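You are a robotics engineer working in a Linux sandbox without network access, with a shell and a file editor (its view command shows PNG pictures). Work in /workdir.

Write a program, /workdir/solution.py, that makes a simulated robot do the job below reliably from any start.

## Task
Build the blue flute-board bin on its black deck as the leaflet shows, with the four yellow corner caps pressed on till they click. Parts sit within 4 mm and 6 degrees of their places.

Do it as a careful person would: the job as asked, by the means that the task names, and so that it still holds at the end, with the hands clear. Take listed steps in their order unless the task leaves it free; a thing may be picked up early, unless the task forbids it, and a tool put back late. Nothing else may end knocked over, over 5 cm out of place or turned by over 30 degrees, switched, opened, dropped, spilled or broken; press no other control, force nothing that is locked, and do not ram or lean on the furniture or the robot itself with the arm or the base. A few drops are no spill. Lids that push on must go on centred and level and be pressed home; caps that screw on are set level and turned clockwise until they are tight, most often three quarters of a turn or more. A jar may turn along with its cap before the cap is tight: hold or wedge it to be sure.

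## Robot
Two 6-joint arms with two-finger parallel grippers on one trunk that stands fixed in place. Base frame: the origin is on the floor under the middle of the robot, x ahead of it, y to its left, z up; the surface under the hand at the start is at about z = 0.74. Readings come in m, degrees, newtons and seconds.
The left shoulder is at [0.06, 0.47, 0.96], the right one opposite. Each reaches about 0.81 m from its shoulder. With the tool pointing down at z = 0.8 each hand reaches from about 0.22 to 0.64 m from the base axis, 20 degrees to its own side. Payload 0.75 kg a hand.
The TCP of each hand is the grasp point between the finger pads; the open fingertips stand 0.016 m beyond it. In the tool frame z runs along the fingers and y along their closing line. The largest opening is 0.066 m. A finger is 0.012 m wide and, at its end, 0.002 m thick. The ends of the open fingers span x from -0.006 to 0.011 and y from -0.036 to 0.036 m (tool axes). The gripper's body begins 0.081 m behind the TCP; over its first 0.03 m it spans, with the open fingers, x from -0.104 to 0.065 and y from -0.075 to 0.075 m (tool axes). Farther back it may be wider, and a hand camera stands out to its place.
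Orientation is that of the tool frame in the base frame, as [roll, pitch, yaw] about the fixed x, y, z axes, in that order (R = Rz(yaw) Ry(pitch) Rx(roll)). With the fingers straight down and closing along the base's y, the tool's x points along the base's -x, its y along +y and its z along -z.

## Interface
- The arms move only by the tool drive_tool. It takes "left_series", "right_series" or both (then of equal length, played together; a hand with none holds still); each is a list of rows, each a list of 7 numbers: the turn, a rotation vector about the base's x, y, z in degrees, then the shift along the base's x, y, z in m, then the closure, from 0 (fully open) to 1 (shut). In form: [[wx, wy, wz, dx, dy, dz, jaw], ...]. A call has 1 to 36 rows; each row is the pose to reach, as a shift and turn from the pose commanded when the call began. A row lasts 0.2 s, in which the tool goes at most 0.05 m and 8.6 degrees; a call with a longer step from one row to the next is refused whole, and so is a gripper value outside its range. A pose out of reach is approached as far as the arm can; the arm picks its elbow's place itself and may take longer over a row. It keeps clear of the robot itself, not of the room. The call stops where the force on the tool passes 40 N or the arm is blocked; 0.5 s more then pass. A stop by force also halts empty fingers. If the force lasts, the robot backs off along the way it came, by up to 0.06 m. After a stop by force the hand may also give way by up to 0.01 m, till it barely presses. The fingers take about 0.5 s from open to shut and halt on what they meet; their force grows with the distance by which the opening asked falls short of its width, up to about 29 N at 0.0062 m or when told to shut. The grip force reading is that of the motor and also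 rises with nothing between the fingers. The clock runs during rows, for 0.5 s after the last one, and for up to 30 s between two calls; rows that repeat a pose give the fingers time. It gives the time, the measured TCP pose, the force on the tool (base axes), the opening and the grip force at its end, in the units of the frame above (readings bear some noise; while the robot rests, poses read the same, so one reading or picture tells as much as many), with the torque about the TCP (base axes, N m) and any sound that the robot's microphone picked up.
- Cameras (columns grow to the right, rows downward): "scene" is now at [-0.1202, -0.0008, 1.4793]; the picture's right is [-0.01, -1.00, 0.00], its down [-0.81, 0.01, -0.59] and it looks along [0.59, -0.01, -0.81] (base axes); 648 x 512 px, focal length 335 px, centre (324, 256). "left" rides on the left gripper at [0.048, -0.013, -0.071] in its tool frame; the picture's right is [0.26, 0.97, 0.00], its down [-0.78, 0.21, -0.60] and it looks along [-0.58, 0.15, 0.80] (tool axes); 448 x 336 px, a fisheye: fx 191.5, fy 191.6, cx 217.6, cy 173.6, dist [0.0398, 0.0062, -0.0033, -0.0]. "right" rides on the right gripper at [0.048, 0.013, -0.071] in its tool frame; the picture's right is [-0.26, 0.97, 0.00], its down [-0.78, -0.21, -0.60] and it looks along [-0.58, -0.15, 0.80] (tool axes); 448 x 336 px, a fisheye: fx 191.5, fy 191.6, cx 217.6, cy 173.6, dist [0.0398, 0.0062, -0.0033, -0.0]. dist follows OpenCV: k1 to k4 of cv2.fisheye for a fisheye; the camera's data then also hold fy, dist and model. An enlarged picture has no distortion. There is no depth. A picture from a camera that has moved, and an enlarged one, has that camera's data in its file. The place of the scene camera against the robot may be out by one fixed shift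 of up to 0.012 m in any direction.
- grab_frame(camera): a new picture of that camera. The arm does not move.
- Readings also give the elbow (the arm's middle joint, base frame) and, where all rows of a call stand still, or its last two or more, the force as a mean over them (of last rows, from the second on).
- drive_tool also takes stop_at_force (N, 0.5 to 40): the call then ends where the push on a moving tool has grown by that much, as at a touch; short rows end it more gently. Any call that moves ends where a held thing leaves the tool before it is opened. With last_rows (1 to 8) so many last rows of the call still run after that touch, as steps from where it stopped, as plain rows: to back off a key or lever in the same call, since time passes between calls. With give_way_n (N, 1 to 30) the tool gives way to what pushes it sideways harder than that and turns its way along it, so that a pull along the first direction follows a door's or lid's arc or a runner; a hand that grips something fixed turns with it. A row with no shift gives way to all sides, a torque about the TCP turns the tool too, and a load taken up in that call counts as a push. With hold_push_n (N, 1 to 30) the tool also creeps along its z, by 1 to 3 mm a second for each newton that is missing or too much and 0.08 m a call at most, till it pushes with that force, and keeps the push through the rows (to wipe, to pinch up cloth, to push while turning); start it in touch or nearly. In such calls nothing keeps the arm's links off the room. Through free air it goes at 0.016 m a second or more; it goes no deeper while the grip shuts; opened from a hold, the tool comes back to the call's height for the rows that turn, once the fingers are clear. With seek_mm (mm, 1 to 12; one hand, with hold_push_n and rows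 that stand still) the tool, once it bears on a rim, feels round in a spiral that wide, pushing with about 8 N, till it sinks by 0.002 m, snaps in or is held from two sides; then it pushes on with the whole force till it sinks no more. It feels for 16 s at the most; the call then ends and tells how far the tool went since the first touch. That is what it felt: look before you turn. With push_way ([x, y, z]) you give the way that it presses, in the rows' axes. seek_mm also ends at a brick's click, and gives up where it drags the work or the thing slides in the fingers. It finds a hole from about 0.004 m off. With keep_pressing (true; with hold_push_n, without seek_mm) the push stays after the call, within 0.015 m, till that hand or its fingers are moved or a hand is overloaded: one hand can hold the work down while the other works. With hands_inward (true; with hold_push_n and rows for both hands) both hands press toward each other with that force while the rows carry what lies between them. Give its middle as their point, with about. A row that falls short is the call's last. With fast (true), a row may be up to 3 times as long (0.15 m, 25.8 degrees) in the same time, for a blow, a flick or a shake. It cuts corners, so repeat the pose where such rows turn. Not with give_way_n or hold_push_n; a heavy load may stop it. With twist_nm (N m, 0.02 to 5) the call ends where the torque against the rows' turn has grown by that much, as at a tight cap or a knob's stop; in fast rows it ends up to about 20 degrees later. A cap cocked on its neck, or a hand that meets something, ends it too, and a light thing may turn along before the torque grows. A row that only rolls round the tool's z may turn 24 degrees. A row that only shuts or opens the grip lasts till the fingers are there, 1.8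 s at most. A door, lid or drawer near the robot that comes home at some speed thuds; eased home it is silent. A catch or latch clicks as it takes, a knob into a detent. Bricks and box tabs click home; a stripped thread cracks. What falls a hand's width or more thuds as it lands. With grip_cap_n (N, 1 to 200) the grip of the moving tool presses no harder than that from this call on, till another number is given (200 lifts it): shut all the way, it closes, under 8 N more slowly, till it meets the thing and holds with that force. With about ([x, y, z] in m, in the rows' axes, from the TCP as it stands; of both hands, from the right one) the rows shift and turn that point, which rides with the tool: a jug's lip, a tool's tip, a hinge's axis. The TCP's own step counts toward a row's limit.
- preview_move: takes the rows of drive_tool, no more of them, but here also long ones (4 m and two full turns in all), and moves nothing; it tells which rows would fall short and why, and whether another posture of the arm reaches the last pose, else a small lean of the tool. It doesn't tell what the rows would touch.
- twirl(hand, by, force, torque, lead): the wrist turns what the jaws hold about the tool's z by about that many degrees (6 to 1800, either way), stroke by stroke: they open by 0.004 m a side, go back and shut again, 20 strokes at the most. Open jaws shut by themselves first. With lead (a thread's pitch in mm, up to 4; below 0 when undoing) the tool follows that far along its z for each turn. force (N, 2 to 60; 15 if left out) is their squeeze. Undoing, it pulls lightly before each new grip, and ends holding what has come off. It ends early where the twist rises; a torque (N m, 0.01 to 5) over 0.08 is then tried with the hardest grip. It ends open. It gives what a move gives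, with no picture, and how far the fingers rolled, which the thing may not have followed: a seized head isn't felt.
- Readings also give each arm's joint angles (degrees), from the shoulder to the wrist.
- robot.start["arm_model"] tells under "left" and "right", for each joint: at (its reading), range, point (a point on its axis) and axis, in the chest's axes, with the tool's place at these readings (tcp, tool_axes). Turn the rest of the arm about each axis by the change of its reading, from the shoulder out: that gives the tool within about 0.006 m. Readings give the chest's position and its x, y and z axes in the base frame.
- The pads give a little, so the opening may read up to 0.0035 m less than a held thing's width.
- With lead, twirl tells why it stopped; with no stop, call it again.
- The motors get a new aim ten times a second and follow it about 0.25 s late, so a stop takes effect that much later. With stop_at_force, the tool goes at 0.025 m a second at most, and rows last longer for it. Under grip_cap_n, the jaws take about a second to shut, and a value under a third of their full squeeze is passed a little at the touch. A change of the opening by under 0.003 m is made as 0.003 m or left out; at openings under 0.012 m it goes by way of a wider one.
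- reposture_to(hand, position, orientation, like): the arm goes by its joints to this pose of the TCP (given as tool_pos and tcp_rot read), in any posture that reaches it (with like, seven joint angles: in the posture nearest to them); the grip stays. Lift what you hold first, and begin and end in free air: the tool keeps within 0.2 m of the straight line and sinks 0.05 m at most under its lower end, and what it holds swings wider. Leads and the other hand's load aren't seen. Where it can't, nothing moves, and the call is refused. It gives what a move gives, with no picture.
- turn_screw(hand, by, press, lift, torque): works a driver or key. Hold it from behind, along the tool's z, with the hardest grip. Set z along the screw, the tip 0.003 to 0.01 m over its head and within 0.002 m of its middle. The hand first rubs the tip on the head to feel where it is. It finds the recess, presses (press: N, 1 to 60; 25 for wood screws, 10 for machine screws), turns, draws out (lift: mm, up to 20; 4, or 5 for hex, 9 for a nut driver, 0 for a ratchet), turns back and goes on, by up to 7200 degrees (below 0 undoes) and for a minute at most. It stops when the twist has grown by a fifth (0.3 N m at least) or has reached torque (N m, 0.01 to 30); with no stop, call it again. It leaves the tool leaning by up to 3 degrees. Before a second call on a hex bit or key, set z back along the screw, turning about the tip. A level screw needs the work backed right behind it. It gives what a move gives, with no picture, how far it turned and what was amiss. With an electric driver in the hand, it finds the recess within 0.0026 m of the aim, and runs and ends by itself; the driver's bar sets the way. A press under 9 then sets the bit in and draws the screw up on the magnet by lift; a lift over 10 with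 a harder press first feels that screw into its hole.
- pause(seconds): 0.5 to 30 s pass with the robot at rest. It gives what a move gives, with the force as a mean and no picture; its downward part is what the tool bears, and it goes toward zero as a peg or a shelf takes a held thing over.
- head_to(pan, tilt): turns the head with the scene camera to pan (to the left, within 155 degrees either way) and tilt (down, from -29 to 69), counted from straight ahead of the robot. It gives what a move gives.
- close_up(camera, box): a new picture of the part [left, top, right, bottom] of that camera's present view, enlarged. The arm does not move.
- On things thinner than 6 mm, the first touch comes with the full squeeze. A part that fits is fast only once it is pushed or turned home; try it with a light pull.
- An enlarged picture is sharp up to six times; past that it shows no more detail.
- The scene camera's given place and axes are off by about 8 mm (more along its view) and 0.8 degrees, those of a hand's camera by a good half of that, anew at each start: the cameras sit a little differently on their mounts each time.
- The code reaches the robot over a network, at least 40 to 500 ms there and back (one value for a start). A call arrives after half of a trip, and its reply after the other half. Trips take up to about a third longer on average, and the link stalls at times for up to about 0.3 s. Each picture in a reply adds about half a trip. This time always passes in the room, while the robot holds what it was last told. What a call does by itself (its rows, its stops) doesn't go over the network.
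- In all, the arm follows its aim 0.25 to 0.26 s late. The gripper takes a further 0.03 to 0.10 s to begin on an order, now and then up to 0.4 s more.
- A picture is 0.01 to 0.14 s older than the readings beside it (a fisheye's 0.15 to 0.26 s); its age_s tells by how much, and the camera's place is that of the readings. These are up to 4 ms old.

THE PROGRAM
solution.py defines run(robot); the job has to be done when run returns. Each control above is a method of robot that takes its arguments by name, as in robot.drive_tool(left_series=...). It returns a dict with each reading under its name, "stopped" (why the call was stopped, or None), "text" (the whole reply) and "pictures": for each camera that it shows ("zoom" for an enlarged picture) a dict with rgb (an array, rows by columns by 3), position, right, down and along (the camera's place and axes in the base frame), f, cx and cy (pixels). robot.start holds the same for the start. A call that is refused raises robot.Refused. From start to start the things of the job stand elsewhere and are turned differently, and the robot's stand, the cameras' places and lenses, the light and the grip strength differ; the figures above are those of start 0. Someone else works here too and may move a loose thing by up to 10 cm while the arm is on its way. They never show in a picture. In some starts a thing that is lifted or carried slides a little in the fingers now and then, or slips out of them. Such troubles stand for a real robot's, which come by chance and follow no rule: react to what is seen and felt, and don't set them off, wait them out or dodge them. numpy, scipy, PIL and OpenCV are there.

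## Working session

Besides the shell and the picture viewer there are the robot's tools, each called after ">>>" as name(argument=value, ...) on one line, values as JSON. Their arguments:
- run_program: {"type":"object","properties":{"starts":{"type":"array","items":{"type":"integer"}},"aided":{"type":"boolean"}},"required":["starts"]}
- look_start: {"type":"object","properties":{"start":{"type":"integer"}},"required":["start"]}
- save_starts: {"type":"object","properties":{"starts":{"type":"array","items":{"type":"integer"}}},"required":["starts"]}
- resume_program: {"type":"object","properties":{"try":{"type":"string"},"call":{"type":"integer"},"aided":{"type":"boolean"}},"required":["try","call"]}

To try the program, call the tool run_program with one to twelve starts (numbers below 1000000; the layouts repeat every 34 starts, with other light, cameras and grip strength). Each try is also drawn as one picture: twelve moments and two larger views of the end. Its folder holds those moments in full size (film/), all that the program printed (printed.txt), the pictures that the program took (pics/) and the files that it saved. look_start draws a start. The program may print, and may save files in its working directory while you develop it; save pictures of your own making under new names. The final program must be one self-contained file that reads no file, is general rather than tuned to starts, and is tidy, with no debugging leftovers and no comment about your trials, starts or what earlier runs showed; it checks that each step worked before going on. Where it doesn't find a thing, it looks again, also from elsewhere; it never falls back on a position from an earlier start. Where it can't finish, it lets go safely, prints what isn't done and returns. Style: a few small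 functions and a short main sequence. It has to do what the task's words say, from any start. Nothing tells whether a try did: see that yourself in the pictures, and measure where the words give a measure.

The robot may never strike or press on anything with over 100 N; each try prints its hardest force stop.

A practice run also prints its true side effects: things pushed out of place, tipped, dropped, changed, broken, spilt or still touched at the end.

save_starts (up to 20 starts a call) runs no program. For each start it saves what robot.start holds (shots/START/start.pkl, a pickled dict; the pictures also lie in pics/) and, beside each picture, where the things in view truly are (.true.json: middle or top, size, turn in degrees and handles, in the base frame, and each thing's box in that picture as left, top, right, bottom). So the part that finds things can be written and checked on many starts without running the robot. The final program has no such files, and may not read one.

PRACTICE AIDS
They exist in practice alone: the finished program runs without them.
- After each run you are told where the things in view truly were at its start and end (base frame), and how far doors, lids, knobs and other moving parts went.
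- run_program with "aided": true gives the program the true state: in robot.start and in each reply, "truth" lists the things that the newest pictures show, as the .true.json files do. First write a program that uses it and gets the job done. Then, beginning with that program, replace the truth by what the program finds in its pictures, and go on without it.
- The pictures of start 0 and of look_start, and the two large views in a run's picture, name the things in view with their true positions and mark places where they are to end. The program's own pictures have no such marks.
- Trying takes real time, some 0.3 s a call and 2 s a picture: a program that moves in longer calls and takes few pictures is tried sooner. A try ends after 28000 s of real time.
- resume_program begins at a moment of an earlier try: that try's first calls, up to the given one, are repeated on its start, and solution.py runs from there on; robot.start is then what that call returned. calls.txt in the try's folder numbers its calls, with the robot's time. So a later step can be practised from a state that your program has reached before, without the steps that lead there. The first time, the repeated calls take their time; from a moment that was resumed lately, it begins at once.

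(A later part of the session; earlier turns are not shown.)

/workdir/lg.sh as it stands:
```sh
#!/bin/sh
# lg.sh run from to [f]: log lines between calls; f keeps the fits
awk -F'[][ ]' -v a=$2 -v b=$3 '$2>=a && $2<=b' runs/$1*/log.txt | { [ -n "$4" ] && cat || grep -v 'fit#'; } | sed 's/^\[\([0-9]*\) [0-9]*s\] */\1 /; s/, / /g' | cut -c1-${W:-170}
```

>>> run_program(starts=[47,45,52,35,36,37], aided=true)

```text
start 47: the program ran to its end; ended at 1071 s after 1067 calls; force stops 0; side effects: none; picture: runs/040_start47/film.png
truly, at the start (base frame, m): bin deck middle [0.336, 0.119, 0.754], turned -176.0 degrees; grooved corner post middle [0.569, 0.025, 0.806], turned -81.0 degrees; grooved corner post middle [0.578, -0.029, 0.806], turned 9.0 degrees; grooved corner post middle [0.587, -0.083, 0.806], turned -81.0 degrees; grooved corner post middle [0.596, -0.138, 0.806], turned 9.0 degrees; long bin wall middle [0.496, 0.415, 0.791], turned -81.0 degrees; edge channel middle [0.298, -0.013, 0.748], turned 179.0 degrees; long bin wall middle [0.546, 0.423, 0.791], turned -81.0 degrees; edge channel middle [0.444, -0.244, 0.748], turned -150.0 degrees; short bin wall middle [0.348, 0.391, 0.793], turned -81.0 degrees; short bin wall middle [0.398, 0.399, 0.793], turned -81.0 degrees; short bin wall middle [0.447, 0.407, 0.793], turned -81.0 degrees; corner cap middle [0.325, -0.179, 0.748], turned 148.0 degrees; corner cap middle [0.579, 0.108, 0.748], turned 114.0 degrees; corner cap middle [0.66, -0.235, 0.748], turned -162.0 degrees; corner cap middle [0.423, -0.082, 0.748], turned -167.0 degrees
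truly, at the end (base frame, m): bin deck middle [0.382, 0.061, 0.754], turned -169.0 degrees; grooved corner post middle [0.271, 0.111, 0.806], turned -79.0 degrees; grooved corner post middle [0.493, 0.01, 0.806], turned 101.0 degrees; grooved corner post middle [0.468, 0.148, 0.806], turned -169.0 degrees; grooved corner post middle [0.297, -0.027, 0.806], turned 11.0 degrees; long bin wall middle [0.369, 0.129, 0.811], turned -169.0 degrees; edge channel middle [0.369, 0.129, 0.85], turned 11.0 degrees; long bin wall middle [0.396, -0.008, 0.811], turned -169.0 degrees; edge channel middle [0.394, -0.008, 0.85], turned -169.0 degrees; short bin wall middle [0.382, 0.061, 0.791], turned 101.0 degrees; short bin wall middle [0.284, 0.042, 0.813], turned 101.0 degrees; short bin wall middle [0.481, 0.08, 0.813], turned 101.0 degrees; corner cap middle [0.493, 0.01, 0.866], turned 50.0 degrees; corner cap middle [0.468, 0.148, 0.866], turned -153.0 degrees; corner cap middle [0.271, 0.111, 0.866], turned -111.0 degrees; corner cap middle [0.297, -0.027, 0.866], turned 146.0 degrees
The bin is built.

start 45: the program ran to its end; ended at 967 s after 956 calls; force stops 1, the hardest at 40 N; side effects: none; picture: runs/040_start45/film.png
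truly, at the start (base frame, m): bin deck middle [0.354, 0.073, 0.754], turned 22.0 degrees; grooved corner post middle [0.506, -0.119, 0.806], turned -71.0 degrees; grooved corner post middle [0.524, -0.171, 0.806], turned 19.0 degrees; grooved corner post middle [0.542, -0.223, 0.806], turned -71.0 degrees; grooved corner post middle [0.56, -0.275, 0.806], turned 19.0 degrees; long bin wall middle [0.498, 0.334, 0.791], turned -93.0 degrees; edge channel middle [0.271, -0.225, 0.748], turned 57.0 degrees; long bin wall middle [0.548, 0.332, 0.791], turned -93.0 degrees; edge channel middle [0.307, -0.392, 0.748], turned 42.0 degrees; short bin wall middle [0.348, 0.342, 0.793], turned -93.0 degrees; short bin wall middle [0.398, 0.34, 0.793], turned -93.0 degrees; short bin wall middle [0.448, 0.337, 0.793], turned -93.0 degrees; corner cap middle [0.526, -0.005, 0.748], turned 107.0 degrees; corner cap middle [0.361, -0.197, 0.748], turned 162.0 degrees; corner cap middle [0.394, -0.116, 0.748], turned -162.0 degrees; corner cap middle [0.586, -0.404, 0.748], turned -27.0 degrees
truly, at the end (base frame, m): bin deck middle [0.36, 0.112, 0.754], turned -86.0 degrees; grooved corner post middle [0.283, 0.207, 0.806], turned -86.0 degrees; grooved corner post middle [0.298, 0.007, 0.806], turned 4.0 degrees; grooved corner post middle [0.422, 0.217, 0.806], turned -176.0 degrees; grooved corner post middle [0.437, 0.017, 0.806], turned 94.0 degrees; long bin wall middle [0.43, 0.118, 0.811], turned -86.0 degrees; edge channel middle [0.271, -0.225, 0.748], turned 57.0 degrees; long bin wall middle [0.29, 0.108, 0.811], turned -86.0 degrees; edge channel middle [0.307, -0.392, 0.748], turned 42.0 degrees; short bin wall middle [0.457, 0.553, 0.742], turned 2.0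 degrees; short bin wall middle [0.367, 0.012, 0.813], turned 4.0 degrees; short bin wall middle [0.352, 0.212, 0.813], turned 4.0 degrees; corner cap middle [0.526, -0.005, 0.748], turned 107.0 degrees; corner cap middle [0.361, -0.197, 0.748], turned 162.0 degrees; corner cap middle [0.394, -0.116, 0.748], turned -162.0 degrees; corner cap middle [0.586, -0.404, 0.748], turned -27.0 degrees
Trouble: the divider does not go home
Trouble: the divider does not go home
Trouble: the divider does not go home
Trouble: the divider does not go home
Trouble: the divider does not go home
Not finished. Still to be set: 1 divider, 2 channel, 4 cap

start 52: the program ran to its end; ended at 1448 s after 1158 calls; force stops 0; side effects: none; picture: runs/040_start52/film.png
truly, at the start (base frame, m): bin deck middle [0.523, 0.089, 0.754], turned -22.0 degrees; grooved corner post middle [0.557, -0.078, 0.806], turned -88.0 degrees; grooved corner post middle [0.558, -0.133, 0.806], turned 2.0 degrees; grooved corner post middle [0.56, -0.188, 0.806], turned -88.0 degrees; grooved corner post middle [0.562, -0.243, 0.806], turned 2.0 degrees; long bin wall middle [0.516, 0.368, 0.791], turned -74.0 degrees; edge channel middle [0.351, -0.25, 0.748], turned 66.0 degrees; long bin wall middle [0.565, 0.382, 0.791], turned -74.0 degrees; edge channel middle [0.435, -0.33, 0.748], turned 85.0 degrees; short bin wall middle [0.372, 0.327, 0.793], turned -74.0 degrees; short bin wall middle [0.42, 0.341, 0.793], turned -74.0 degrees; short bin wall middle [0.468, 0.355, 0.793], turned -74.0 degrees; corner cap middle [0.471, -0.11, 0.748], turned 105.0 degrees; corner cap middle [0.478, -0.164, 0.748], turned -9.0 degrees; corner cap middle [0.658, -0.166, 0.748],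 turned -176.0 degrees; corner cap middle [0.54, -0.343, 0.748], turned 88.0 degrees
truly, at the end (base frame, m): bin deck middle [0.398, 0.046, 0.754], turned 89.0 degrees; grooved corner post middle [0.326, -0.053, 0.806], turned -1.0 degrees; grooved corner post middle [0.466, -0.056, 0.806], turned 89.0 degrees; grooved corner post middle [0.33, 0.147, 0.806], turned -91.0 degrees; grooved corner post middle [0.47, 0.144, 0.806], turned 179.0 degrees; long bin wall middle [0.468, 0.044, 0.811], turned -91.0 degrees; edge channel middle [0.328, 0.046, 0.85], turned 89.0 degrees; long bin wall middle [0.328, 0.047, 0.811], turned -91.0 degrees; edge channel middle [0.468, 0.043, 0.85], turned 89.0 degrees; short bin wall middle [0.397, 0.046, 0.791], turned -1.0 degrees; short bin wall middle [0.395, -0.054, 0.813], turned -1.0 degrees; short bin wall middle [0.4, 0.146, 0.813], turned -1.0 degrees; corner cap middle [0.47, 0.144, 0.866], turned 67.0 degrees; corner cap middle [0.326, -0.053, 0.866], turned 14.0 degrees; corner cap middle [0.33, 0.147, 0.866], turned -133.0 degrees; corner cap middle [0.466, -0.056, 0.866], turned 72.0 degrees
The bin is built.

start 35: the program ran to its end; ended at 1858 s after 1219 calls; force stops 0; side effects: none; picture: runs/040_start35/film.png
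truly, at the start (base frame, m): bin deck middle [0.426, 0.118, 0.754], turned -37.0 degrees; grooved corner post middle [0.437, -0.184, 0.806], turned -107.0 degrees; grooved corner post middle [0.421, -0.236, 0.806], turned -17.0 degrees; grooved corner post middle [0.406, -0.289, 0.806], turned -107.0 degrees; grooved corner post middle [0.39, -0.342, 0.806], turned -17.0 degrees; long bin wall middle [0.389, 0.394, 0.791], turned -71.0 degrees; edge channel middle [0.301, -0.326, 0.748], turned 86.0 degrees; long bin wall middle [0.436, 0.411, 0.791], turned -71.0 degrees; edge channel middle [0.437, -0.442, 0.748], turned -162.0 degrees; short bin wall middle [0.248, 0.344, 0.793], turned -71.0 degrees; short bin wall middle [0.295, 0.361, 0.793], turned -71.0 degrees; short bin wall middle [0.342, 0.377, 0.793], turned -71.0 degrees; corner cap middle [0.245, 0.177, 0.748], turned -55.0 degrees; corner cap middle [0.209, -0.139, 0.748], turned -96.0 degrees; corner cap middle [0.313, -0.164, 0.748], turned 68.0 degrees; corner cap middle [0.53, -0.125, 0.748], turned -136.0 degrees
truly, at the end (base frame, m): bin deck middle [0.369, 0.025, 0.754], turned -115.0 degrees; grooved corner post middle [0.349, 0.145, 0.806], turned -115.0 degrees; grooved corner post middle [0.263, -0.035, 0.806], turned -25.0 degrees; grooved corner post middle [0.475, 0.085, 0.806], turned 155.0 degrees; grooved corner post middle [0.39, -0.095, 0.806], turned 65.0 degrees; long bin wall middle [0.433, -0.005, 0.811], turned -115.0 degrees; edge channel middle [0.432, -0.005, 0.85], turned 65.0 degrees; long bin wall middle [0.306, 0.055, 0.811], turned -115.0 degrees; edge channel middle [0.306, 0.054, 0.85], turned -115.0 degrees; short bin wall middle [0.368, 0.025, 0.791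], turned -25.0 degrees; short bin wall middle [0.327, -0.065, 0.813], turned -25.0 degrees; short bin wall middle [0.413, 0.115, 0.813], turned -25.0 degrees; corner cap middle [0.349, 0.145, 0.866], turned 33.0 degrees; corner cap middle [0.209, -0.139, 0.748], turned -96.0 degrees; corner cap middle [0.39, -0.095, 0.866], turned 107.0 degrees; corner cap middle [0.263, -0.035, 0.866], turned -53.0 degrees
Trouble: no cap can be taken
Trouble: no cap can be taken
Trouble: no cap can be taken
Trouble: no cap can be taken
Trouble: no cap can be taken
Not finished. Still to be set: 1 cap

start 36: the program ran to its end; ended at 1273 s after 1140 calls; force stops 4, the hardest at 53 N; side effects: none; picture: runs/040_start36/film.png
truly, at the start (base frame, m): bin deck middle [0.449, 0.019, 0.754], turned 85.0 degrees; grooved corner post middle [0.48, -0.224, 0.806], turned -119.0 degrees; grooved corner post middle [0.454, -0.272, 0.806], turned -29.0 degrees; grooved corner post middle [0.427, -0.32, 0.806], turned -119.0 degrees; grooved corner post middle [0.4, -0.368, 0.806], turned -29.0 degrees; long bin wall middle [0.485, 0.31, 0.791], turned -58.0 degrees; edge channel middle [0.621, -0.188, 0.748], turned -91.0 degrees; long bin wall middle [0.527, 0.337, 0.791], turned -58.0 degrees; edge channel middle [0.241, -0.347, 0.748], turned 97.0 degrees; short bin wall middle [0.358, 0.23, 0.793], turned -58.0 degrees; short bin wall middle [0.401, 0.256, 0.793], turned -58.0 degrees; short bin wall middle [0.443, 0.283, 0.793], turned -58.0 degrees; corner cap middle [0.548, -0.147, 0.748], turned -173.0 degrees; corner cap middle [0.225, -0.071, 0.748], turned -163.0 degrees; corner cap middle [0.289, -0.131, 0.748], turned 161.0 degrees;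 corner cap middle [0.37, -0.141, 0.748], turned -24.0 degrees
truly, at the end (base frame, m): bin deck middle [0.375, 0.042, 0.754], turned -155.0 degrees; grooved corner post middle [0.313, -0.063, 0.807], turned 25.0 degrees; grooved corner post middle [0.496, 0.02, 0.806], turned 115.0 degrees; grooved corner post middle [0.255, 0.064, 0.806], turned -65.0 degrees; grooved corner post middle [0.437, 0.147, 0.806], turned -155.0 degrees; long bin wall middle [0.347, 0.106, 0.811], turned 25.0 degrees; edge channel middle [0.641, -0.512, 0.748], turned -147.0 degrees; long bin wall middle [0.405, -0.022, 0.811], turned 25.0 degrees; edge channel middle [0.403, -0.023, 0.85], turned 25.0 degrees; short bin wall middle [0.375, 0.043, 0.791], turned -65.0 degrees; short bin wall middle [0.467, 0.083, 0.813], turned -65.0 degrees; short bin wall middle [0.284, 0.0, 0.813], turned -66.0 degrees; corner cap middle [0.548, -0.147, 0.748], turned -173.0 degrees; corner cap middle [0.225, -0.071, 0.748], turned -163.0 degrees; corner cap middle [0.289, -0.131, 0.748], turned 161.0 degrees; corner cap middle [0.37, -0.141, 0.748], turned -24.0 degrees
Trouble: the channel is not where it was
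Trouble: the channel does not enter its seat
Trouble: the right arm has stopped: stopped in row 3 (right hand): the force on the tool passed its limit at 40 N (the readings are from after the stop); the commanded pose is now the measured one
Trouble: no channel can be taken
Trouble: the channel does not enter its seat
Trouble: the right arm has stopped: stopped in row 2 (right hand): the force on the tool passed its limit at 40 N (the readings are from after the stop); the commanded pose is now the measured one
Trouble: the right arm has stopped: stopped in row 2 (right hand): the force on the tool passed its limit at 40 N (the readings are from after the stop); the commanded pose is now the measured one
Trouble: the right arm has stopped: stopped in row 4 (right hand): the force on the tool passed its limit at 53 N (the readings are from after the stop); the commanded pose is now the measured one
Not finished. Still to be set: 1 channel, 4 cap

start 37: the program ran to its end; ended at 1374 s after 1133 calls; force stops 0; side effects: none; picture: runs/040_start37/film.png
truly, at the start (base frame, m): bin deck middle [0.461, 0.038, 0.754], turned -4.0 degrees; grooved corner post middle [0.59, -0.194, 0.806], turned -89.0 degrees; grooved corner post middle [0.591, -0.249, 0.806], turned 1.0 degrees; grooved corner post middle [0.593, -0.304, 0.806], turned -89.0 degrees; grooved corner post middle [0.594, -0.359, 0.806], turned 1.0 degrees; long bin wall middle [0.479, 0.308, 0.791], turned -100.0 degrees; edge channel middle [0.491, -0.316, 0.748], turned 84.0 degrees; long bin wall middle [0.528, 0.299, 0.791], turned -100.0 degrees; edge channel middle [0.555, -0.488, 0.748], turned -29.0 degrees; short bin wall middle [0.331, 0.334, 0.793], turned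 -100.0 degrees; short bin wall middle [0.381, 0.325, 0.793], turned -100.0 degrees; short bin wall middle [0.43, 0.317, 0.793], turned -100.0 degrees; corner cap middle [0.255, 0.087, 0.748], turned -88.0 degrees; corner cap middle [0.262, -0.043, 0.748], turned 177.0 degrees; corner cap middle [0.383, -0.186, 0.748], turned 84.0 degrees; corner cap middle [0.512, -0.101, 0.748], turned -179.0 degrees
truly, at the end (base frame, m): bin deck middle [0.443, 0.046, 0.754], turned 42.0 degrees; grooved corner post middle [0.565, 0.061, 0.806], turned 132.0 degrees; grooved corner post middle [0.471, 0.164, 0.806], turned -138.0 degrees; grooved corner post middle [0.322, 0.031, 0.806], turned -48.0 degrees; grooved corner post middle [0.416, -0.073, 0.806], turned 42.0 degrees; long bin wall middle [0.396, 0.097, 0.811], turned 42.0 degrees; edge channel middle [0.396, 0.097, 0.85], turned 42.0 degrees; long bin wall middle [0.49, -0.006, 0.811], turned 42.0 degrees; edge channel middle [0.49, -0.007, 0.85], turned 42.0 degrees; short bin wall middle [0.443, 0.046, 0.791], turned -48.0 degrees; short bin wall middle [0.518, 0.112, 0.813], turned -48.0 degrees; short bin wall middle [0.369, -0.022, 0.813], turned -48.0 degrees; corner cap middle [0.471, 0.164, 0.866], turned 35.0 degrees; corner cap middle [0.322, 0.031, 0.866], turned -139.0 degrees; corner cap middle [0.565, 0.061, 0.866], turned 169.0 degrees; corner cap middle [0.416, -0.073, 0.866], turned 126.0 degrees
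Trouble: the cap is not where it was
The bin is built.
```

```bash
cd /workdir; W=190 ./lg.sh 040_start45 0 2000 | grep -n -E "TAKE|DRAG|INSERT|TROUBLE|DIFFERS|stopped|LAY" | cut -c1-200 | head -50
```

```text
2:14 TAKE right post (489,-113,-71) lean 10 head 19 tilt 0 cost 0.0
3:37 INSERT post (-100,-70,0) joints [59 47 71 11 58 -56]
12:76 TAKE right post (523,-217,-72) lean 20 head 108 tilt 0 cost 1.1
13:99 INSERT post (-100,70,-90) joints [68 62 40 17 64 -47]
22:138 DRAG left post (274,-23,22) lean 10 head 22 tilt 0 cost 0.0 (340,79,22) -> (336,86,-90) 14
25:174 TAKE right post (506,-165,18) lean 10 head 18 tilt 0 cost 0.0
26:196 INSERT post (100,-70,90) joints [64 51 62 -7 63 67]
34:230 TAKE right post (541,-270,19) lean 20 head 18 tilt 0 cost 0.7
35:253 INSERT post (100,70,180) joints [46 63 41 17 64 -50]
46:301 TAKE left long wall (537,336,-93) lean 10 head -93 tilt 0 cost 0.1
47:326 INSERT long wall (0,-70,0) joints [-60 37 88 0 49 29]
56:364 TAKE left long wall (483,340,-93) lean 10 head -93 tilt 0 cost 0.2
57:386 INSERT long wall (0,70,0) joints [-45 50 63 -3 62 45]
66:424 TAKE left short wall (433,343,-93) lean 10 head -93 tilt 0 cost 0.1
67:447 INSERT short wall (-100,0,90) joints [-50 30 97 16 51 -61]
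76:485 TAKE left short wall (383,346,-94) lean 30 head -93 tilt 0 cost 2.5
77:511 INSERT short wall (100,0,90) joints [-68 56 57 34 63 -82]
87:554 TAKE left divider (333,350,-93) lean 10 head -93 tilt 0 cost 0.6
88:577 INSERT divider (0,0,90) joints [-56 44 77 13 57 -64]
108:648 TROUBLE the divider does not go home
110:655 DIFFERS ['short wall(258,399,-22) e[-9.0 -4.0 3.0] a2 tilt9']
111:655 INSERT divider (0,0,90) joints [-55 44 76 14 57 -65]
129:721 says ['stopped in row 7 (left hand): the force on the tool passed its limit at 40 N (the readings are from after the stop); the commanded pose is now the mea']
132:724 TROUBLE the divider does not go home
134:732 DIFFERS ['short wall(258,399,-22) e[-7.0 -5.0 1.0] a3 tilt9']
135:732 INSERT divider (0,0,90) joints [-55 43 78 14 57 -64]
154:797 TROUBLE the divider does not go home
156:804 DIFFERS ['short wall(257,399,-23) e[-7.0 -4.0 3.0] a4 tilt10']
157:804 INSERT divider (0,0,90) joints [-55 42 78 14 56 -64]
177:874 TROUBLE the divider does not go home
179:881 DIFFERS ['short wall(257,399,-23) e[-9.0 -3.0 1.0] a3 tilt10']
180:881 INSERT divider (0,0,90) joints [-55 41 79 14 57 -64]
198:941 TROUBLE the divider does not go home
199:942 LAY divider (440,600,0)
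201:956 DIFFERS ['short wall(457,553,2) e[-37.0 -35.0 43.0] a-21 tilt90']
```

```bash
cd /workdir; W=190 ./lg.sh 040_start36 0 2000 | grep -n -E "TAKE|DRAG|INSERT|TROUBLE|DIFFERS|stopped|LAY" | cut -c1-220 | tail -32; echo; W=190 ./lg.sh 040_start35 0 2000 | grep -n -E "TAKE|DRAG|TROUBLE|DIFFERS|stopped|LAY" | cut -c1-160 | tail -24
```

```text
114:741 TAKE right channel (653,-181,84) lean 30 head 84 tilt -6 cost 3.5
115:771 INSERT channel (0,-70,0) joints [55 42 77 -19 36 47]
127:828 TROUBLE the channel does not enter its seat
129:835 DIFFERS ['channel(233,-420,-165) e[1.0 10.0 3.0] a4 tilt144']
130:835 LAY channel (640,-520,30)
132:848 DIFFERS ['channel(643,-512,-148) e[-21.0 -13.0 -0.0] a0 tilt176']
133:848 TAKE right channel (638,-513,32) lean 10 head 32 tilt 0 cost 0.0
134:868 says ['stopped in row 3 (right hand): the force on the tool passed its limit at 40 N (the readings are from after the stop); the commanded pose is now the me']
135:868 TROUBLE the right arm has stopped: stopped in row 3 (right hand): the force on the tool passed its limit at 40 N (the readings are from after the stop); the commanded pose is now the mea
137:877 DIFFERS ['channel(643,-512,-148) e[-402.0 165.0 0.0] a65 tilt176']
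138:877 TAKE right channel (256,-337,-82) lean 10 head 98 tilt -12 cost 4.9
139:901 INSERT channel (0,-70,180) joints [54 53 53 -5 67 36]
148:937 DIFFERS ['channel(643,-512,-148) e[-239.0 491.0 103.0] a-7 tilt176' 'channel(241,-347,97) e[163.0 326.0 103.0] a-72 tilt0']
149:955 TROUBLE no channel can be taken
151:960 DIFFERS ['channel(643,-512,-148) e[-0.0 1.0 -0.0] a0 tilt176' 'channel(241,-347,97) e[163.0 326.0 103.0] a-72 tilt0']
152:960 TAKE right channel (659,-500,33) lean 30 head 33 tilt 0 cost 1.4
153:981 INSERT channel (0,70,0) joints [68 61 42 -21 58 55]
169:1054 TROUBLE the channel does not enter its seat
171:1061 DIFFERS ['channel(240,-410,-163) e[1.0 3.0 2.0] a2 tilt150']
172:1061 LAY channel (640,-520,30)
174:1074 DIFFERS ['channel(641,-512,-147) e[-1.0 0.0 -0.0] a0 tilt180']
175:1074 TAKE right channel (656,-501,34) lean 30 head 34 tilt 0 cost 2.2
176:1089 says ['stopped in row 2 (right hand): the force on the tool passed its limit at 40 N (the readings are from after the stop); the commanded pose is now the me']
177:1089 TROUBLE the right arm has stopped: stopped in row 2 (right hand): the force on the tool passed its limit at 40 N (the readings are from after the stop); the commanded pose is now the me
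179:1098 DIFFERS ['channel(641,-512,-147) e[-1.0 0.0 -0.0] a0 tilt180']
180:1098 TAKE right channel (656,-501,34) lean 40 head 34 tilt 0 cost 3.0
181:1113 says ['stopped in row 2 (right hand): the force on the tool passed its limit at 40 N (the readings are from after the stop); the commanded pose is now the me']
182:1113 TROUBLE the right arm has stopped: stopped in row 2 (right hand): the force on the tool passed its limit at 40 N (the readings are from after the stop); the commanded pose is now the me
184:1122 DIFFERS ['channel(641,-512,-147) e[-1.0 0.0 -0.0] a0 tilt180']
185:1122 TAKE right channel (656,-501,33) lean 40 head 34 tilt 0 cost 4.2
186:1134 says ['stopped in row 4 (right hand): the force on the tool passed its limit at 53 N (the readings are from after the stop); the commanded pose is now the me']
187:1134 TROUBLE the right arm has stopped: stopped in row 4 (right hand): the force on the tool passed its limit at 53 N (the readings are from after the stop); the commanded pose is now the me

60:413 DIFFERS ['cap(209,-139,-96) e[104.0 -25.0 0.0] a0 tilt0']
61:413 TAKE left long wall (391,405,-70) lean 20 head -70 tilt 0 cost 1.5
70:468 DIFFERS ['cap(209,-139,-96) e[104.0 -25.0 0.0] a0 tilt0']
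71:468 TAKE left short wall (343,388,-70) lean 10 head -70 tilt 0 cost 0.7
80:524 DIFFERS ['cap(209,-139,-96) e[104.0 -25.0 0.0] a-0 tilt0']
81:524 DRAG left long wall (314,24,-78) lean 10 head -78 tilt 0 cost 0.0 (383,39,-78) -> (390,104,-117) 5
84:556 DIFFERS ['cap(209,-139,-96) e[104.0 -25.0 -0.0] a-0 tilt0']
85:556 TAKE left short wall (296,371,-70) lean 10 head -70 tilt 0 cost 1.0
95:616 DIFFERS ['cap(209,-139,-96) e[104.0 -26.0 -0.0] a-0 tilt0']
96:616 TAKE left divider (250,354,-70) lean 10 head -70 tilt 0 cost 1.1
110:696 DIFFERS ['cap(209,-139,-96) e[104.0 -25.0 -0.0] a-0 tilt0']
111:696 DRAG left long wall (331,135,-116) lean 10 head -116 tilt 0 cost 0.0 (394,104,-116) -> (372,32,-117) 5
114:725 DIFFERS ['cap(209,-139,-96) e[104.0 -25.0 -0.0] a-0 tilt0']
115:725 TAKE right channel (444,-431,19) lean 10 head 19 tilt 0 cost 1.4
125:783 TAKE right channel (307,-316,86) lean 10 head 86 tilt 0 cost 2.0
135:842 TAKE right cap (535,-113,8) lean 10 head 8 tilt 0 cost 0.0
145:900 DIFFERS ['cap(209,-139,-96) e[104.0 -26.0 -0.0] a-0 tilt0']
146:900 TAKE right cap (318,-154,-4) lean 10 head -4 tilt 0 cost 0.3
158:959 TAKE left cap (248,187,-20) lean 10 head -170 tilt 0 cost 1.5
169:1053 TROUBLE no cap can be taken
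171:1094 TROUBLE no cap can be taken
173:1135 TROUBLE no cap can be taken
175:1176 TROUBLE no cap can be taken
177:1217 TROUBLE no cap can be taken
```

```bash
cd /workdir; W=190 ./lg.sh 040_start45 550 660 f | cut -c1-190; ls runs/040_start45 | head; ls runs/040_start45/film
```

```text
551 SURVEY
554 fit#266 1.2s ra=0.97 di=0.70 wa=0.57 wa=0.87 wa=0.78 wa=0.83 de=0.81 st=0.96 po=0.88 po=0.82 po=0.68 po=0.72 ca=0.69 ca=0.76 ca=0.29 ca=0.66 ch=0.92 ch=0.96 | rack[0.1 -0.9 0.0 0.0 -0.0 
554 TAKE left divider (333,350,-93) lean 10 head -93 tilt 0 cost 0.6
558 fit#267 0.3s ra=0.85 di=0.42 wa=0.59 wa=0.41 wa=0.36 wa=0.00 de=0.50 st=0.15 po=0.00 po=0.00 po=0.35 po=0.50 ca=0.00 ca=0.00 ca=0.00 ca=0.08 ch=0.00 ch=0.00 | hand[8.6 10.5 -10.6 -2.6 -2
558 fit#268 0.3s ra=0.84 di=0.42 wa=0.59 wa=0.43 wa=0.36 wa=0.00 de=0.51 st=0.23 po=0.00 po=0.00 po=0.38 po=0.46 ca=0.00 ca=0.00 ca=0.00 ca=0.00 ch=0.00 ch=0.00 | 
558 fit#269 0.2s ra=0.84 di=0.43 wa=0.56 wa=0.43 wa=0.36 wa=0.00 de=0.48 st=0.23 po=0.00 po=0.00 po=0.38 po=0.50 ca=0.00 ca=0.00 ca=0.00 ca=0.08 ch=0.00 ch=0.00 | hand[5.4 -11.4 -1.8 -1.9 -4
558 fit#270 0.2s ra=0.84 di=0.43 wa=0.59 wa=0.43 wa=0.36 wa=0.00 de=0.51 st=0.23 po=0.00 po=0.00 po=0.38 po=0.46 ca=0.00 ca=0.00 ca=0.00 ca=0.00 ch=0.00 ch=0.00 | 
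561 fit#271 0.9s di=0.79 ra=0.88 wa=0.86 de=0.63 po=0.86 po=0.75 | hand[-1.6 -0.3 -0.3 0.2 0.5 -0.1]
566 fit#272 1.1s di=0.81 ra=0.85 wa=0.86 de=0.66 po=0.88 po=0.80 | hand[1.1 0.0 0.4 -0.2 0.5 -0.7]
570 fit#273 1.2s di=0.84 ra=0.80 wa=0.78 de=0.61 po=0.86 po=0.78 | hand[1.2 0.8 -0.4 -0.2 0.4 -0.4]
577 fit#274 0.3s di=0.93 | hand[-1.6 0.8 -0.5 0.6 0.1 0.4] grip[0.2 0.1 1.6 -0.0 -0.7 0.0]
577 INSERT divider (0,0,90) joints [-56 44 77 13 57 -64]
581 fit#275 0.3s ra=0.82 wa=0.58 wa=0.53 wa=0.09 wa=0.60 de=0.58 st=0.81 po=0.59 po=0.68 po=0.49 po=0.61 ca=0.50 ca=0.45 ca=0.00 ca=0.29 ch=0.00 ch=0.00 | hand[15.6 -3.3 1.4 -0.0 0.7 2.8]
581 fit#276 0.3s ra=0.82 wa=0.57 wa=0.54 wa=0.10 wa=0.60 de=0.58 st=0.82 po=0.57 po=0.65 po=0.49 po=0.61 ca=0.50 ca=0.45 ca=0.00 ca=0.29 ch=0.00 ch=0.00 | 
581 fit#277 0.2s ra=0.82 wa=0.60 wa=0.51 wa=0.09 wa=0.60 de=0.57 st=0.82 po=0.59 po=0.68 po=0.51 po=0.63 ca=0.50 ca=0.45 ca=0.00 ca=0.29 ch=0.00 ch=0.00 | hand[20.6 5.9 -1.4 2.9 1.8 -0.3]
581 fit#278 0.3s ra=0.82 wa=0.58 wa=0.56 wa=0.09 wa=0.61 de=0.57 st=0.81 po=0.59 po=0.68 po=0.49 po=0.61 ca=0.50 ca=0.45 ca=0.00 ca=0.29 ch=0.00 ch=0.00 | 
584 fit#279 1.2s di=0.91 de=0.71 wa=0.80 wa=0.81 wa=0.70 wa=0.85 po=0.85 po=0.81 po=0.83 po=0.85 | grip[1.1 -0.1 5.2 0.2 0.4 0.0]
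584 offset [-16.9 -3.8 135.1 0.3 0.9 -2.8] grip [1.3 6.8 -0.3] lean [0.0 0.0] Fz -4.1
589 fit#280 0.6s di=0.91 de=0.65 wa=0.82 wa=0.77 wa=0.78 wa=0.89 po=0.85 po=0.80 po=0.81 po=0.82 | hand[-0.7 1.5 0.5 -0.0 0.1 -0.3]
589 offset [2.1 2.9 111.0 0.2 -0.0 0.6] grip [1.7 7.0 -0.4] lean [-0.0 0.0] Fz 5.3
594 fit#281 0.8s di=0.91 de=0.66 wa=0.83 wa=0.77 wa=0.61 wa=0.90 po=0.83 po=0.82 po=0.86 po=0.82 | 
594 offset [0.1 -0.9 114.7 0.1 -0.1 -0.2] grip [1.7 6.9 -0.5] lean [0.0 0.0] Fz 5.5
599 fit#282 0.9s di=0.87 de=0.64 wa=0.84 wa=0.81 wa=0.68 wa=0.91 po=0.83 po=0.83 po=0.84 po=0.84 | 
599 offset [0.6 0.4 114.6 -0.0 0.0 0.0] grip [1.7 7.0 -0.4] lean [0.0 0.0] Fz 5.3
603 fit#283 0.8s di=0.88 de=0.66 wa=0.83 wa=0.76 wa=0.62 wa=0.91 po=0.87 po=0.80 po=0.83 po=0.85 | 
603 offset [0.4 -0.2 102.3 0.0 -0.1 0.3] grip [1.7 6.8 -0.5] lean [0.0 0.0] Fz 5.3
608 fit#284 0.6s di=0.89 de=0.66 wa=0.78 wa=0.80 wa=0.81 wa=0.95 po=0.88 po=0.76 po=0.80 po=0.87 | hand[-1.0 1.7 0.2 -0.2 -0.3 -0.8] grip[-0.2 -0.1 -0.7 0.1 0.0 0.0]
608 offset [2.4 0.7 27.0 -0.1 -0.4 0.6] grip [1.5 6.1 -0.4] lean [0.0 -0.0] Fz 4.2
613 fit#285 0.6s di=0.87 de=0.72 wa=0.82 wa=0.82 wa=0.80 wa=0.93 po=0.85 po=0.75 po=0.82 po=0.86 | 
613 offset [-1.0 -0.7 26.1 0.1 0.0 0.1] grip [1.4 5.7 -0.4] lean [0.0 0.0] Fz 3.9
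618 fit#286 0.8s di=0.88 de=0.66 wa=0.78 wa=0.80 wa=0.79 wa=0.92 po=0.85 po=0.75 po=0.83 po=0.87 | 
618 offset [0.4 0.8 26.1 -0.0 0.1 -0.2] grip [1.4 5.6 -0.4] lean [0.0 0.0] Fz 5.4
622 fit#287 0.7s di=0.82 de=0.67 wa=0.74 wa=0.79 wa=0.77 wa=0.95 po=0.88 po=0.75 po=0.75 po=0.85 | 
622 offset [-0.0 0.2 13.2 -0.2 0.2 -0.0] grip [1.4 5.7 -0.4] lean [0.0 0.0] Fz 4.6
625 press 10 sank 1.2 F [4.4 -4.9 14.6] opening 2.9
628 fit#288 0.9s di=0.85 de=0.71 wa=0.79 wa=0.81 wa=0.57 wa=0.95 po=0.86 po=0.79 po=0.67 po=0.85 | 
628 offset [-0.9 -0.1 2.5 0.5 0.0 0.1] grip [1.4 5.6 -0.4] lean [0.0 0.0] Fz 8.6
630 press 15 sank 0.0 F [2.9 -1.9 18.3] opening 2.9
633 fit#289 0.8s di=0.81 de=0.74 wa=0.75 wa=0.81 wa=0.59 wa=0.96 po=0.89 po=0.79 po=0.68 po=0.84 | grip[1.6 -0.1 0.2 0.3 0.9 -0.2]
633 offset [-3.7 0.1 2.1 0.2 0.9 0.2] grip [2.9 5.7 0.4] lean [0.0 0.0] Fz 7.5
635 press 20 sank 0.0 F [-2.0 5.1 17.3] opening 2.9
638 fit#290 1.3s di=0.83 de=0.76 wa=0.79 wa=0.83 wa=0.61 wa=0.95 po=0.86 po=0.77 po=0.60 po=0.85 | 
638 offset [-3.6 0.1 2.0 -0.1 0.7 0.0] grip [3.0 5.7 0.5] lean [0.0 0.0] Fz 9.6
640 press 26 sank 0.1 F [0.7 -1.8 24.7] opening 2.9
643 fit#291 0.9s di=0.86 de=0.75 wa=0.77 wa=0.83 wa=0.62 wa=0.96 po=0.87 po=0.77 po=0.62 po=0.85 | 
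643 offset [-3.6 0.3 2.1 -0.1 0.8 -0.1] grip [2.9 5.6 0.4] lean [-0.0 -0.0] Fz 4.1
645 press 32 sank -0.0 F [-0.5 2.9 28.1] opening 2.9
648 fit#292 1.6s di=0.83 de=0.72 wa=0.76 wa=0.83 wa=0.58 wa=0.95 po=0.87 po=0.80 po=0.59 po=0.84 | 
648 offset [-3.7 0.2 2.2 -0.2 0.8 -0.0] grip [2.9 5.4 0.5] lean [0.0 0.0] Fz 5.5
648 TROUBLE the divider does not go home
652 SURVEY
655 fit#293 1.1s ra=0.97 wa=0.72 wa=0.86 wa=0.74 wa=0.83 de=0.85 st=0.96 po=0.85 po=0.76 po=0.78 po=0.69 ca=0.71 ca=0.77 ca=0.50 ca=0.66 ch=0.92 ch=0.96 | deck[-4.8 -1.6 -0.2 -0.0 -0.0 -0.0]
655 DIFFERS ['short wall(258,399,-22) e[-9.0 -4.0 3.0] a2 tilt9']
655 INSERT divider (0,0,90) joints [-55 44 76 14 57 -65]
658 fit#294 0.2s ra=0.81 wa=0.57 wa=0.58 wa=0.10 wa=0.54 de=0.55 st=0.78 po=0.61 po=0.35 po=0.63 po=0.71 ca=0.50 ca=0.09 ca=0.33 ca=0.00 ch=0.00 ch=0.00 | hand[1.8 -3.0 -0.2 0.3 0.3 1.5]
658 fit#295 0.2s ra=0.82 wa=0.57 wa=0.60 wa=0.08 wa=0.54 de=0.56 st=0.80 po=0.62 po=0.35 po=0.63 po=0.71 ca=0.50 ca=0.09 ca=0.33 ca=0.00 ch=0.00 ch=0.00 | 
658 fit#296 0.3s ra=0.81 wa=0.57 wa=0.60 wa=0.08 wa=0.55 de=0.59 st=0.80 po=0.61 po=0.35 po=0.62 po=0.68 ca=0.54 ca=0.09 ca=0.33 ca=0.00 ch=0.00 ch=0.00 | hand[20.6 5.7 -2.3 2.9 1.8 -0.3]
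658 fit#297 0.3s ra=0.81 wa=0.57 wa=0.58 wa=0.11 wa=0.54 de=0.55 st=0.80 po=0.61 po=0.35 po=0.63 po=0.71 ca=0.50 ca=0.09 ca=0.33 ca=0.00 ch=0.00 ch=0.00 | 
calls.txt
film
film.png
log.txt
ov
pics
printed.txt
solution.py
state_10.pkl
state_134.pkl
00_0s.png
01_47s.png
02_80s.png
03_116s.png
04_165s.png
05_231s.png
06_322s.png
07_447s.png
08_618s.png
09_727s.png
10_854s.png
11_967s.png
```

```bash
cd /workdir; W=200 ./lg.sh 040_start36 690 790 f | cut -c1-200; cat ov.py
```

```text
690 fit#305 0.5s di=0.84 de=0.68 wa=0.80 wa=0.88 wa=0.94 wa=0.89 po=0.87 po=0.00 po=0.85 po=0.87 | 
690 offset [0.1 0.1 13.6 -0.2 0.1 0.1] grip [0.2 0.5 0.1] lean [0.0 0.0] Fz 4.6
693 press 10 sank 3.8 F [-2.4 4.0 9.9] opening 2.9
696 fit#306 0.8s di=0.88 de=0.75 wa=0.78 wa=0.86 wa=0.93 wa=0.88 po=0.86 po=0.00 po=0.86 po=0.79 | grip[-0.1 -0.2 -0.6 0.2 -0.8 -0.3]
696 offset [-0.9 -0.4 0.3 -0.0 -0.0 -0.0] grip [0.1 -0.1 -0.7] lean [-0.0 -0.0] Fz 10.5
701 fit#307 0.7s di=0.87 de=0.75 wa=0.79 wa=0.86 wa=0.86 wa=0.83 po=0.88 po=0.33 po=0.87 po=0.90 | hand[0.2 -0.8 -0.2 0.3 -0.0 0.2]
701 seated [-0.7 -0.1 -0.0 -0.1 0.1 0.2]
704 SURVEY
707 fit#308 1.4s ra=0.99 di=0.84 wa=0.76 wa=0.80 wa=0.88 wa=0.74 de=0.81 st=0.96 po=0.84 po=0.71 po=0.82 po=0.89 ca=0.49 ca=0.66 ca=0.64 ca=0.47 ch=0.91 ch=0.94 | 
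707 TAKE right channel (635,-176,-91) lean 20 head 89 tilt 6 cost 2.9
711 fit#309 0.3s ra=0.17 di=0.00 wa=0.00 wa=0.00 wa=0.00 wa=0.00 de=0.45 st=0.52 po=0.00 po=0.00 po=0.00 po=0.00 ca=0.67 ca=0.00 ca=0.00 ca=0.00 ch=0.00 ch=0.75 | hand[-9.2 3.3 2.6 0.1 -0.7 1.0]
711 fit#310 0.5s ra=0.17 di=0.00 wa=0.00 wa=0.00 wa=0.00 wa=0.00 de=0.45 st=0.45 po=0.00 po=0.00 po=0.00 po=0.00 ca=0.67 ca=0.00 ca=0.00 ca=0.00 ch=0.00 ch=0.75 | hand[-1.5 -0.4 0.1 -0.2 0.6 0.0]
711 fit#311 0.2s ra=0.09 di=0.00 wa=0.00 wa=0.00 wa=0.00 wa=0.00 de=0.45 st=0.48 po=0.00 po=0.00 po=0.00 po=0.00 ca=0.64 ca=0.00 ca=0.00 ca=0.00 ch=0.00 ch=0.67 | hand[-6.3 -10.3 12.1 2.2 1.7 -2.5]
711 fit#312 0.2s ra=0.17 di=0.00 wa=0.00 wa=0.00 wa=0.00 wa=0.00 de=0.43 st=0.52 po=0.00 po=0.00 po=0.00 po=0.00 ca=0.64 ca=0.00 ca=0.00 ca=0.00 ch=0.00 ch=0.74 | hand[-3.3 -1.3 1.1 -0.5 1.3 0.1]
714 fit#313 0.6s ch=0.83 st=0.86 po=0.00 ca=0.78 | 
720 fit#328 0.2s ch=0.79 st=0.83 po=0.00 ca=0.68 | hand[-0.5 2.5 -1.3 -0.4 0.0 -1.0]
727 fit#343 0.2s ch=0.83 st=0.86 po=0.00 ca=0.68 | hand[-0.7 0.3 -0.3 -0.1 0.1 -0.0]
733 fit#344 0.2s ch=0.25 | hand[1.4 1.6 0.8 0.1 -0.4 0.5] grip[1.6 0.2 1.3 0.0 -4.0 0.1]
733 fit#345 0.1s ch=0.27 | hand[1.3 1.3 0.5 0.0 -0.4 0.4] grip[1.9 0.1 2.0 0.1 -4.2 -0.0]
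733 fit#346 0.1s ch=0.41 | hand[5.7 1.1 11.8 -1.9 -1.9 5.3] grip[5.0 0.1 10.5 -0.2 1.6 -0.3]
733 TROUBLE the channel is not where it was
734 says ['stopped in row 1 (right hand): the held thing left the tool; the commanded pose is now the measured one']
738 SURVEY
741 fit#347 1.0s ra=0.99 di=0.84 wa=0.68 wa=0.77 wa=0.87 wa=0.73 de=0.83 st=0.96 po=0.83 po=0.70 po=0.82 po=0.89 ca=0.56 ca=0.61 ca=0.68 ca=0.43 ch=0.91 ch=0.53 | channel[-1.8 1.2 -0.0 0.0 -0.0 -1.0]
741 DIFFERS ['channel(639,-193,-96) e[-0.0 1.0 -0.0] a-0 tilt180']
741 TAKE right channel (653,-181,84) lean 30 head 84 tilt -6 cost 3.5
745 fit#348 0.2s ra=0.00 di=0.00 wa=0.00 wa=0.00 wa=0.00 wa=0.09 de=0.46 st=0.00 po=0.00 po=0.00 po=0.00 po=0.00 ca=0.69 ca=0.00 ca=0.00 ca=0.00 ch=0.00 ch=0.68 | hand[0.1 -0.0 4.5 0.3 0.7 1.1]
745 fit#349 0.2s ra=0.00 di=0.00 wa=0.00 wa=0.00 wa=0.00 wa=0.09 de=0.40 st=0.00 po=0.00 po=0.00 po=0.00 po=0.00 ca=0.69 ca=0.00 ca=0.00 ca=0.00 ch=0.00 ch=0.67 | 
745 fit#350 0.2s ra=0.00 di=0.00 wa=0.00 wa=0.00 wa=0.00 wa=0.33 de=0.02 st=0.00 po=0.00 po=0.00 po=0.00 po=0.00 ca=0.22 ca=0.00 ca=0.00 ca=0.00 ch=0.00 ch=0.72 | hand[-4.1 -8.0 -7.0 0.8 0.4 -2.6]
745 fit#351 0.2s ra=0.00 di=0.00 wa=0.00 wa=0.00 wa=0.00 wa=0.47 de=0.02 st=0.00 po=0.00 po=0.00 po=0.00 po=0.00 ca=0.23 ca=0.00 ca=0.00 ca=0.00 ch=0.00 ch=0.72 | hand[-11.4 0.4 -5.3 0.0 0.5 -0.1]
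748 fit#352 0.2s ch=0.72 st=0.86 ca=0.77 | hand[-0.4 -1.5 -1.3 -0.2 -0.1 0.0]
755 fit#367 0.2s ch=0.76 st=0.86 ca=0.69 | hand[-0.8 4.0 -0.3 -0.2 -0.3 -0.9]
762 fit#382 0.2s ch=0.79 st=0.86 ca=0.68 | 
771 fit#383 0.2s ch=0.85 | grip[-0.4 0.5 -0.8 0.8 -0.0 -0.2]
771 INSERT channel (0,-70,0) joints [55 42 77 -19 36 47]
775 fit#398 0.2s ra=0.60 di=0.77 wa=0.39 wa=0.00 wa=0.46 wa=0.68 de=0.69 st=0.76 po=0.00 po=0.41 po=0.00 po=0.48 ca=0.41 ca=0.00 ca=0.00 ca=0.00 ch=0.00 | hand[-10.4 -4.3 -3.2 -1.4 -0.2 -0.2]
775 fit#399 0.2s ra=0.60 di=0.76 wa=0.36 wa=0.00 wa=0.50 wa=0.68 de=0.69 st=0.76 po=0.00 po=0.41 po=0.00 po=0.48 ca=0.33 ca=0.00 ca=0.00 ca=0.00 ch=0.00 | 
775 fit#400 0.2s ra=0.56 di=0.77 wa=0.36 wa=0.00 wa=0.50 wa=0.68 de=0.69 st=0.73 po=0.00 po=0.41 po=0.00 po=0.48 ca=0.37 ca=0.00 ca=0.00 ca=0.00 ch=0.00 | hand[-13.7 15.0 8.2 0.8 -2.1 -4.4]
775 fit#401 0.2s ra=0.60 di=0.77 wa=0.39 wa=0.00 wa=0.50 wa=0.69 de=0.71 st=0.73 po=0.00 po=0.41 po=0.00 po=0.48 ca=0.37 ca=0.00 ca=0.00 ca=0.00 ch=0.00 | 
778 fit#402 0.6s ch=0.82 de=0.82 di=0.86 wa=0.82 wa=0.75 wa=0.86 wa=0.91 po=0.83 po=0.57 po=0.00 po=0.53 | grip[-2.6 0.4 1.5 0.8 0.1 -0.1]
778 offset [8.6 -4.7 50.3 1.7 -0.4 1.3] grip [-3.0 0.7 0.1] lean [-0.0 -0.3] Fz -7.6
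783 fit#417 0.4s ch=0.80 de=0.72 di=0.83 wa=0.89 wa=0.75 wa=0.91 wa=0.84 po=0.88 po=0.77 po=0.00 po=0.17 | hand[0.3 -0.4 0.8 -0.3 0.1 -0.2] grip[-0.2 0.4 0.3 0.9 0.2 -0.1]
783 offset [-3.6 -3.2 13.5 -0.3 1.0 -0.3] grip [-3.1 1.0 0.2] lean [-0.2 -0.6] Fz 5.2
788 fit#418 0.4s ch=0.85 de=0.77 di=0.63 wa=0.85 wa=0.67 wa=0.89 wa=0.62 po=0.88 po=0.60 po=0.00 po=0.57 | hand[1.1 1.0 -0.5 0.0 -0.2 -0.2]
788 offset [6.0 3.3 18.4 1.7 -1.5 0.5] grip [-3.6 1.0 0.1] lean [-0.2 -0.5] Fz 3.0
"""ov.py run fit-numbers...: refit and draw"""
import sys,glob,numpy as np,cv2,time,sol as S,dbg
run=glob.glob('runs/'+sys.argv[1]+'*')[0]; rows=[]; scale=1.2
for n in sys.argv[2:]:
    if n.startswith('x'): scale=float(n[1:]); continue
    pics,bodies,free,solids,reach=dbg.load(S,'%s/ov/%03d.pkl'%(run,int(n.rstrip('p')))); before={b:b.local for b in free}
    if not n.endswith('p'):
        t=time.time(); r=S.fit(pics,bodies,free,solids,reach); print(n,'%.2fs'%(time.time()-t),[(b.name,round(float(S.share(r,b)),2)) for b in r],[(b.name,dbg.delta(S,before[b],b.local).round(1).tolist()) for b in free])
    rows.append(dbg.row([dbg.overlay(S,p,bodies,solids,scale) for p in pics]))
W=max(r.shape[1] for r in rows); cv2.imwrite('v/m.png',np.vstack([np.pad(r,((0,0),(0,W-r.shape[1]),(0,0))) for r in rows])[...,::-1])
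```

```bash
cd /workdir; python3 ov.py 040_start45 x1.1 288p 292p; python3 -c "
import cv2; print(cv2.imread('v/m.png').shape)"
```

```text
(1126, 1699, 3)
```

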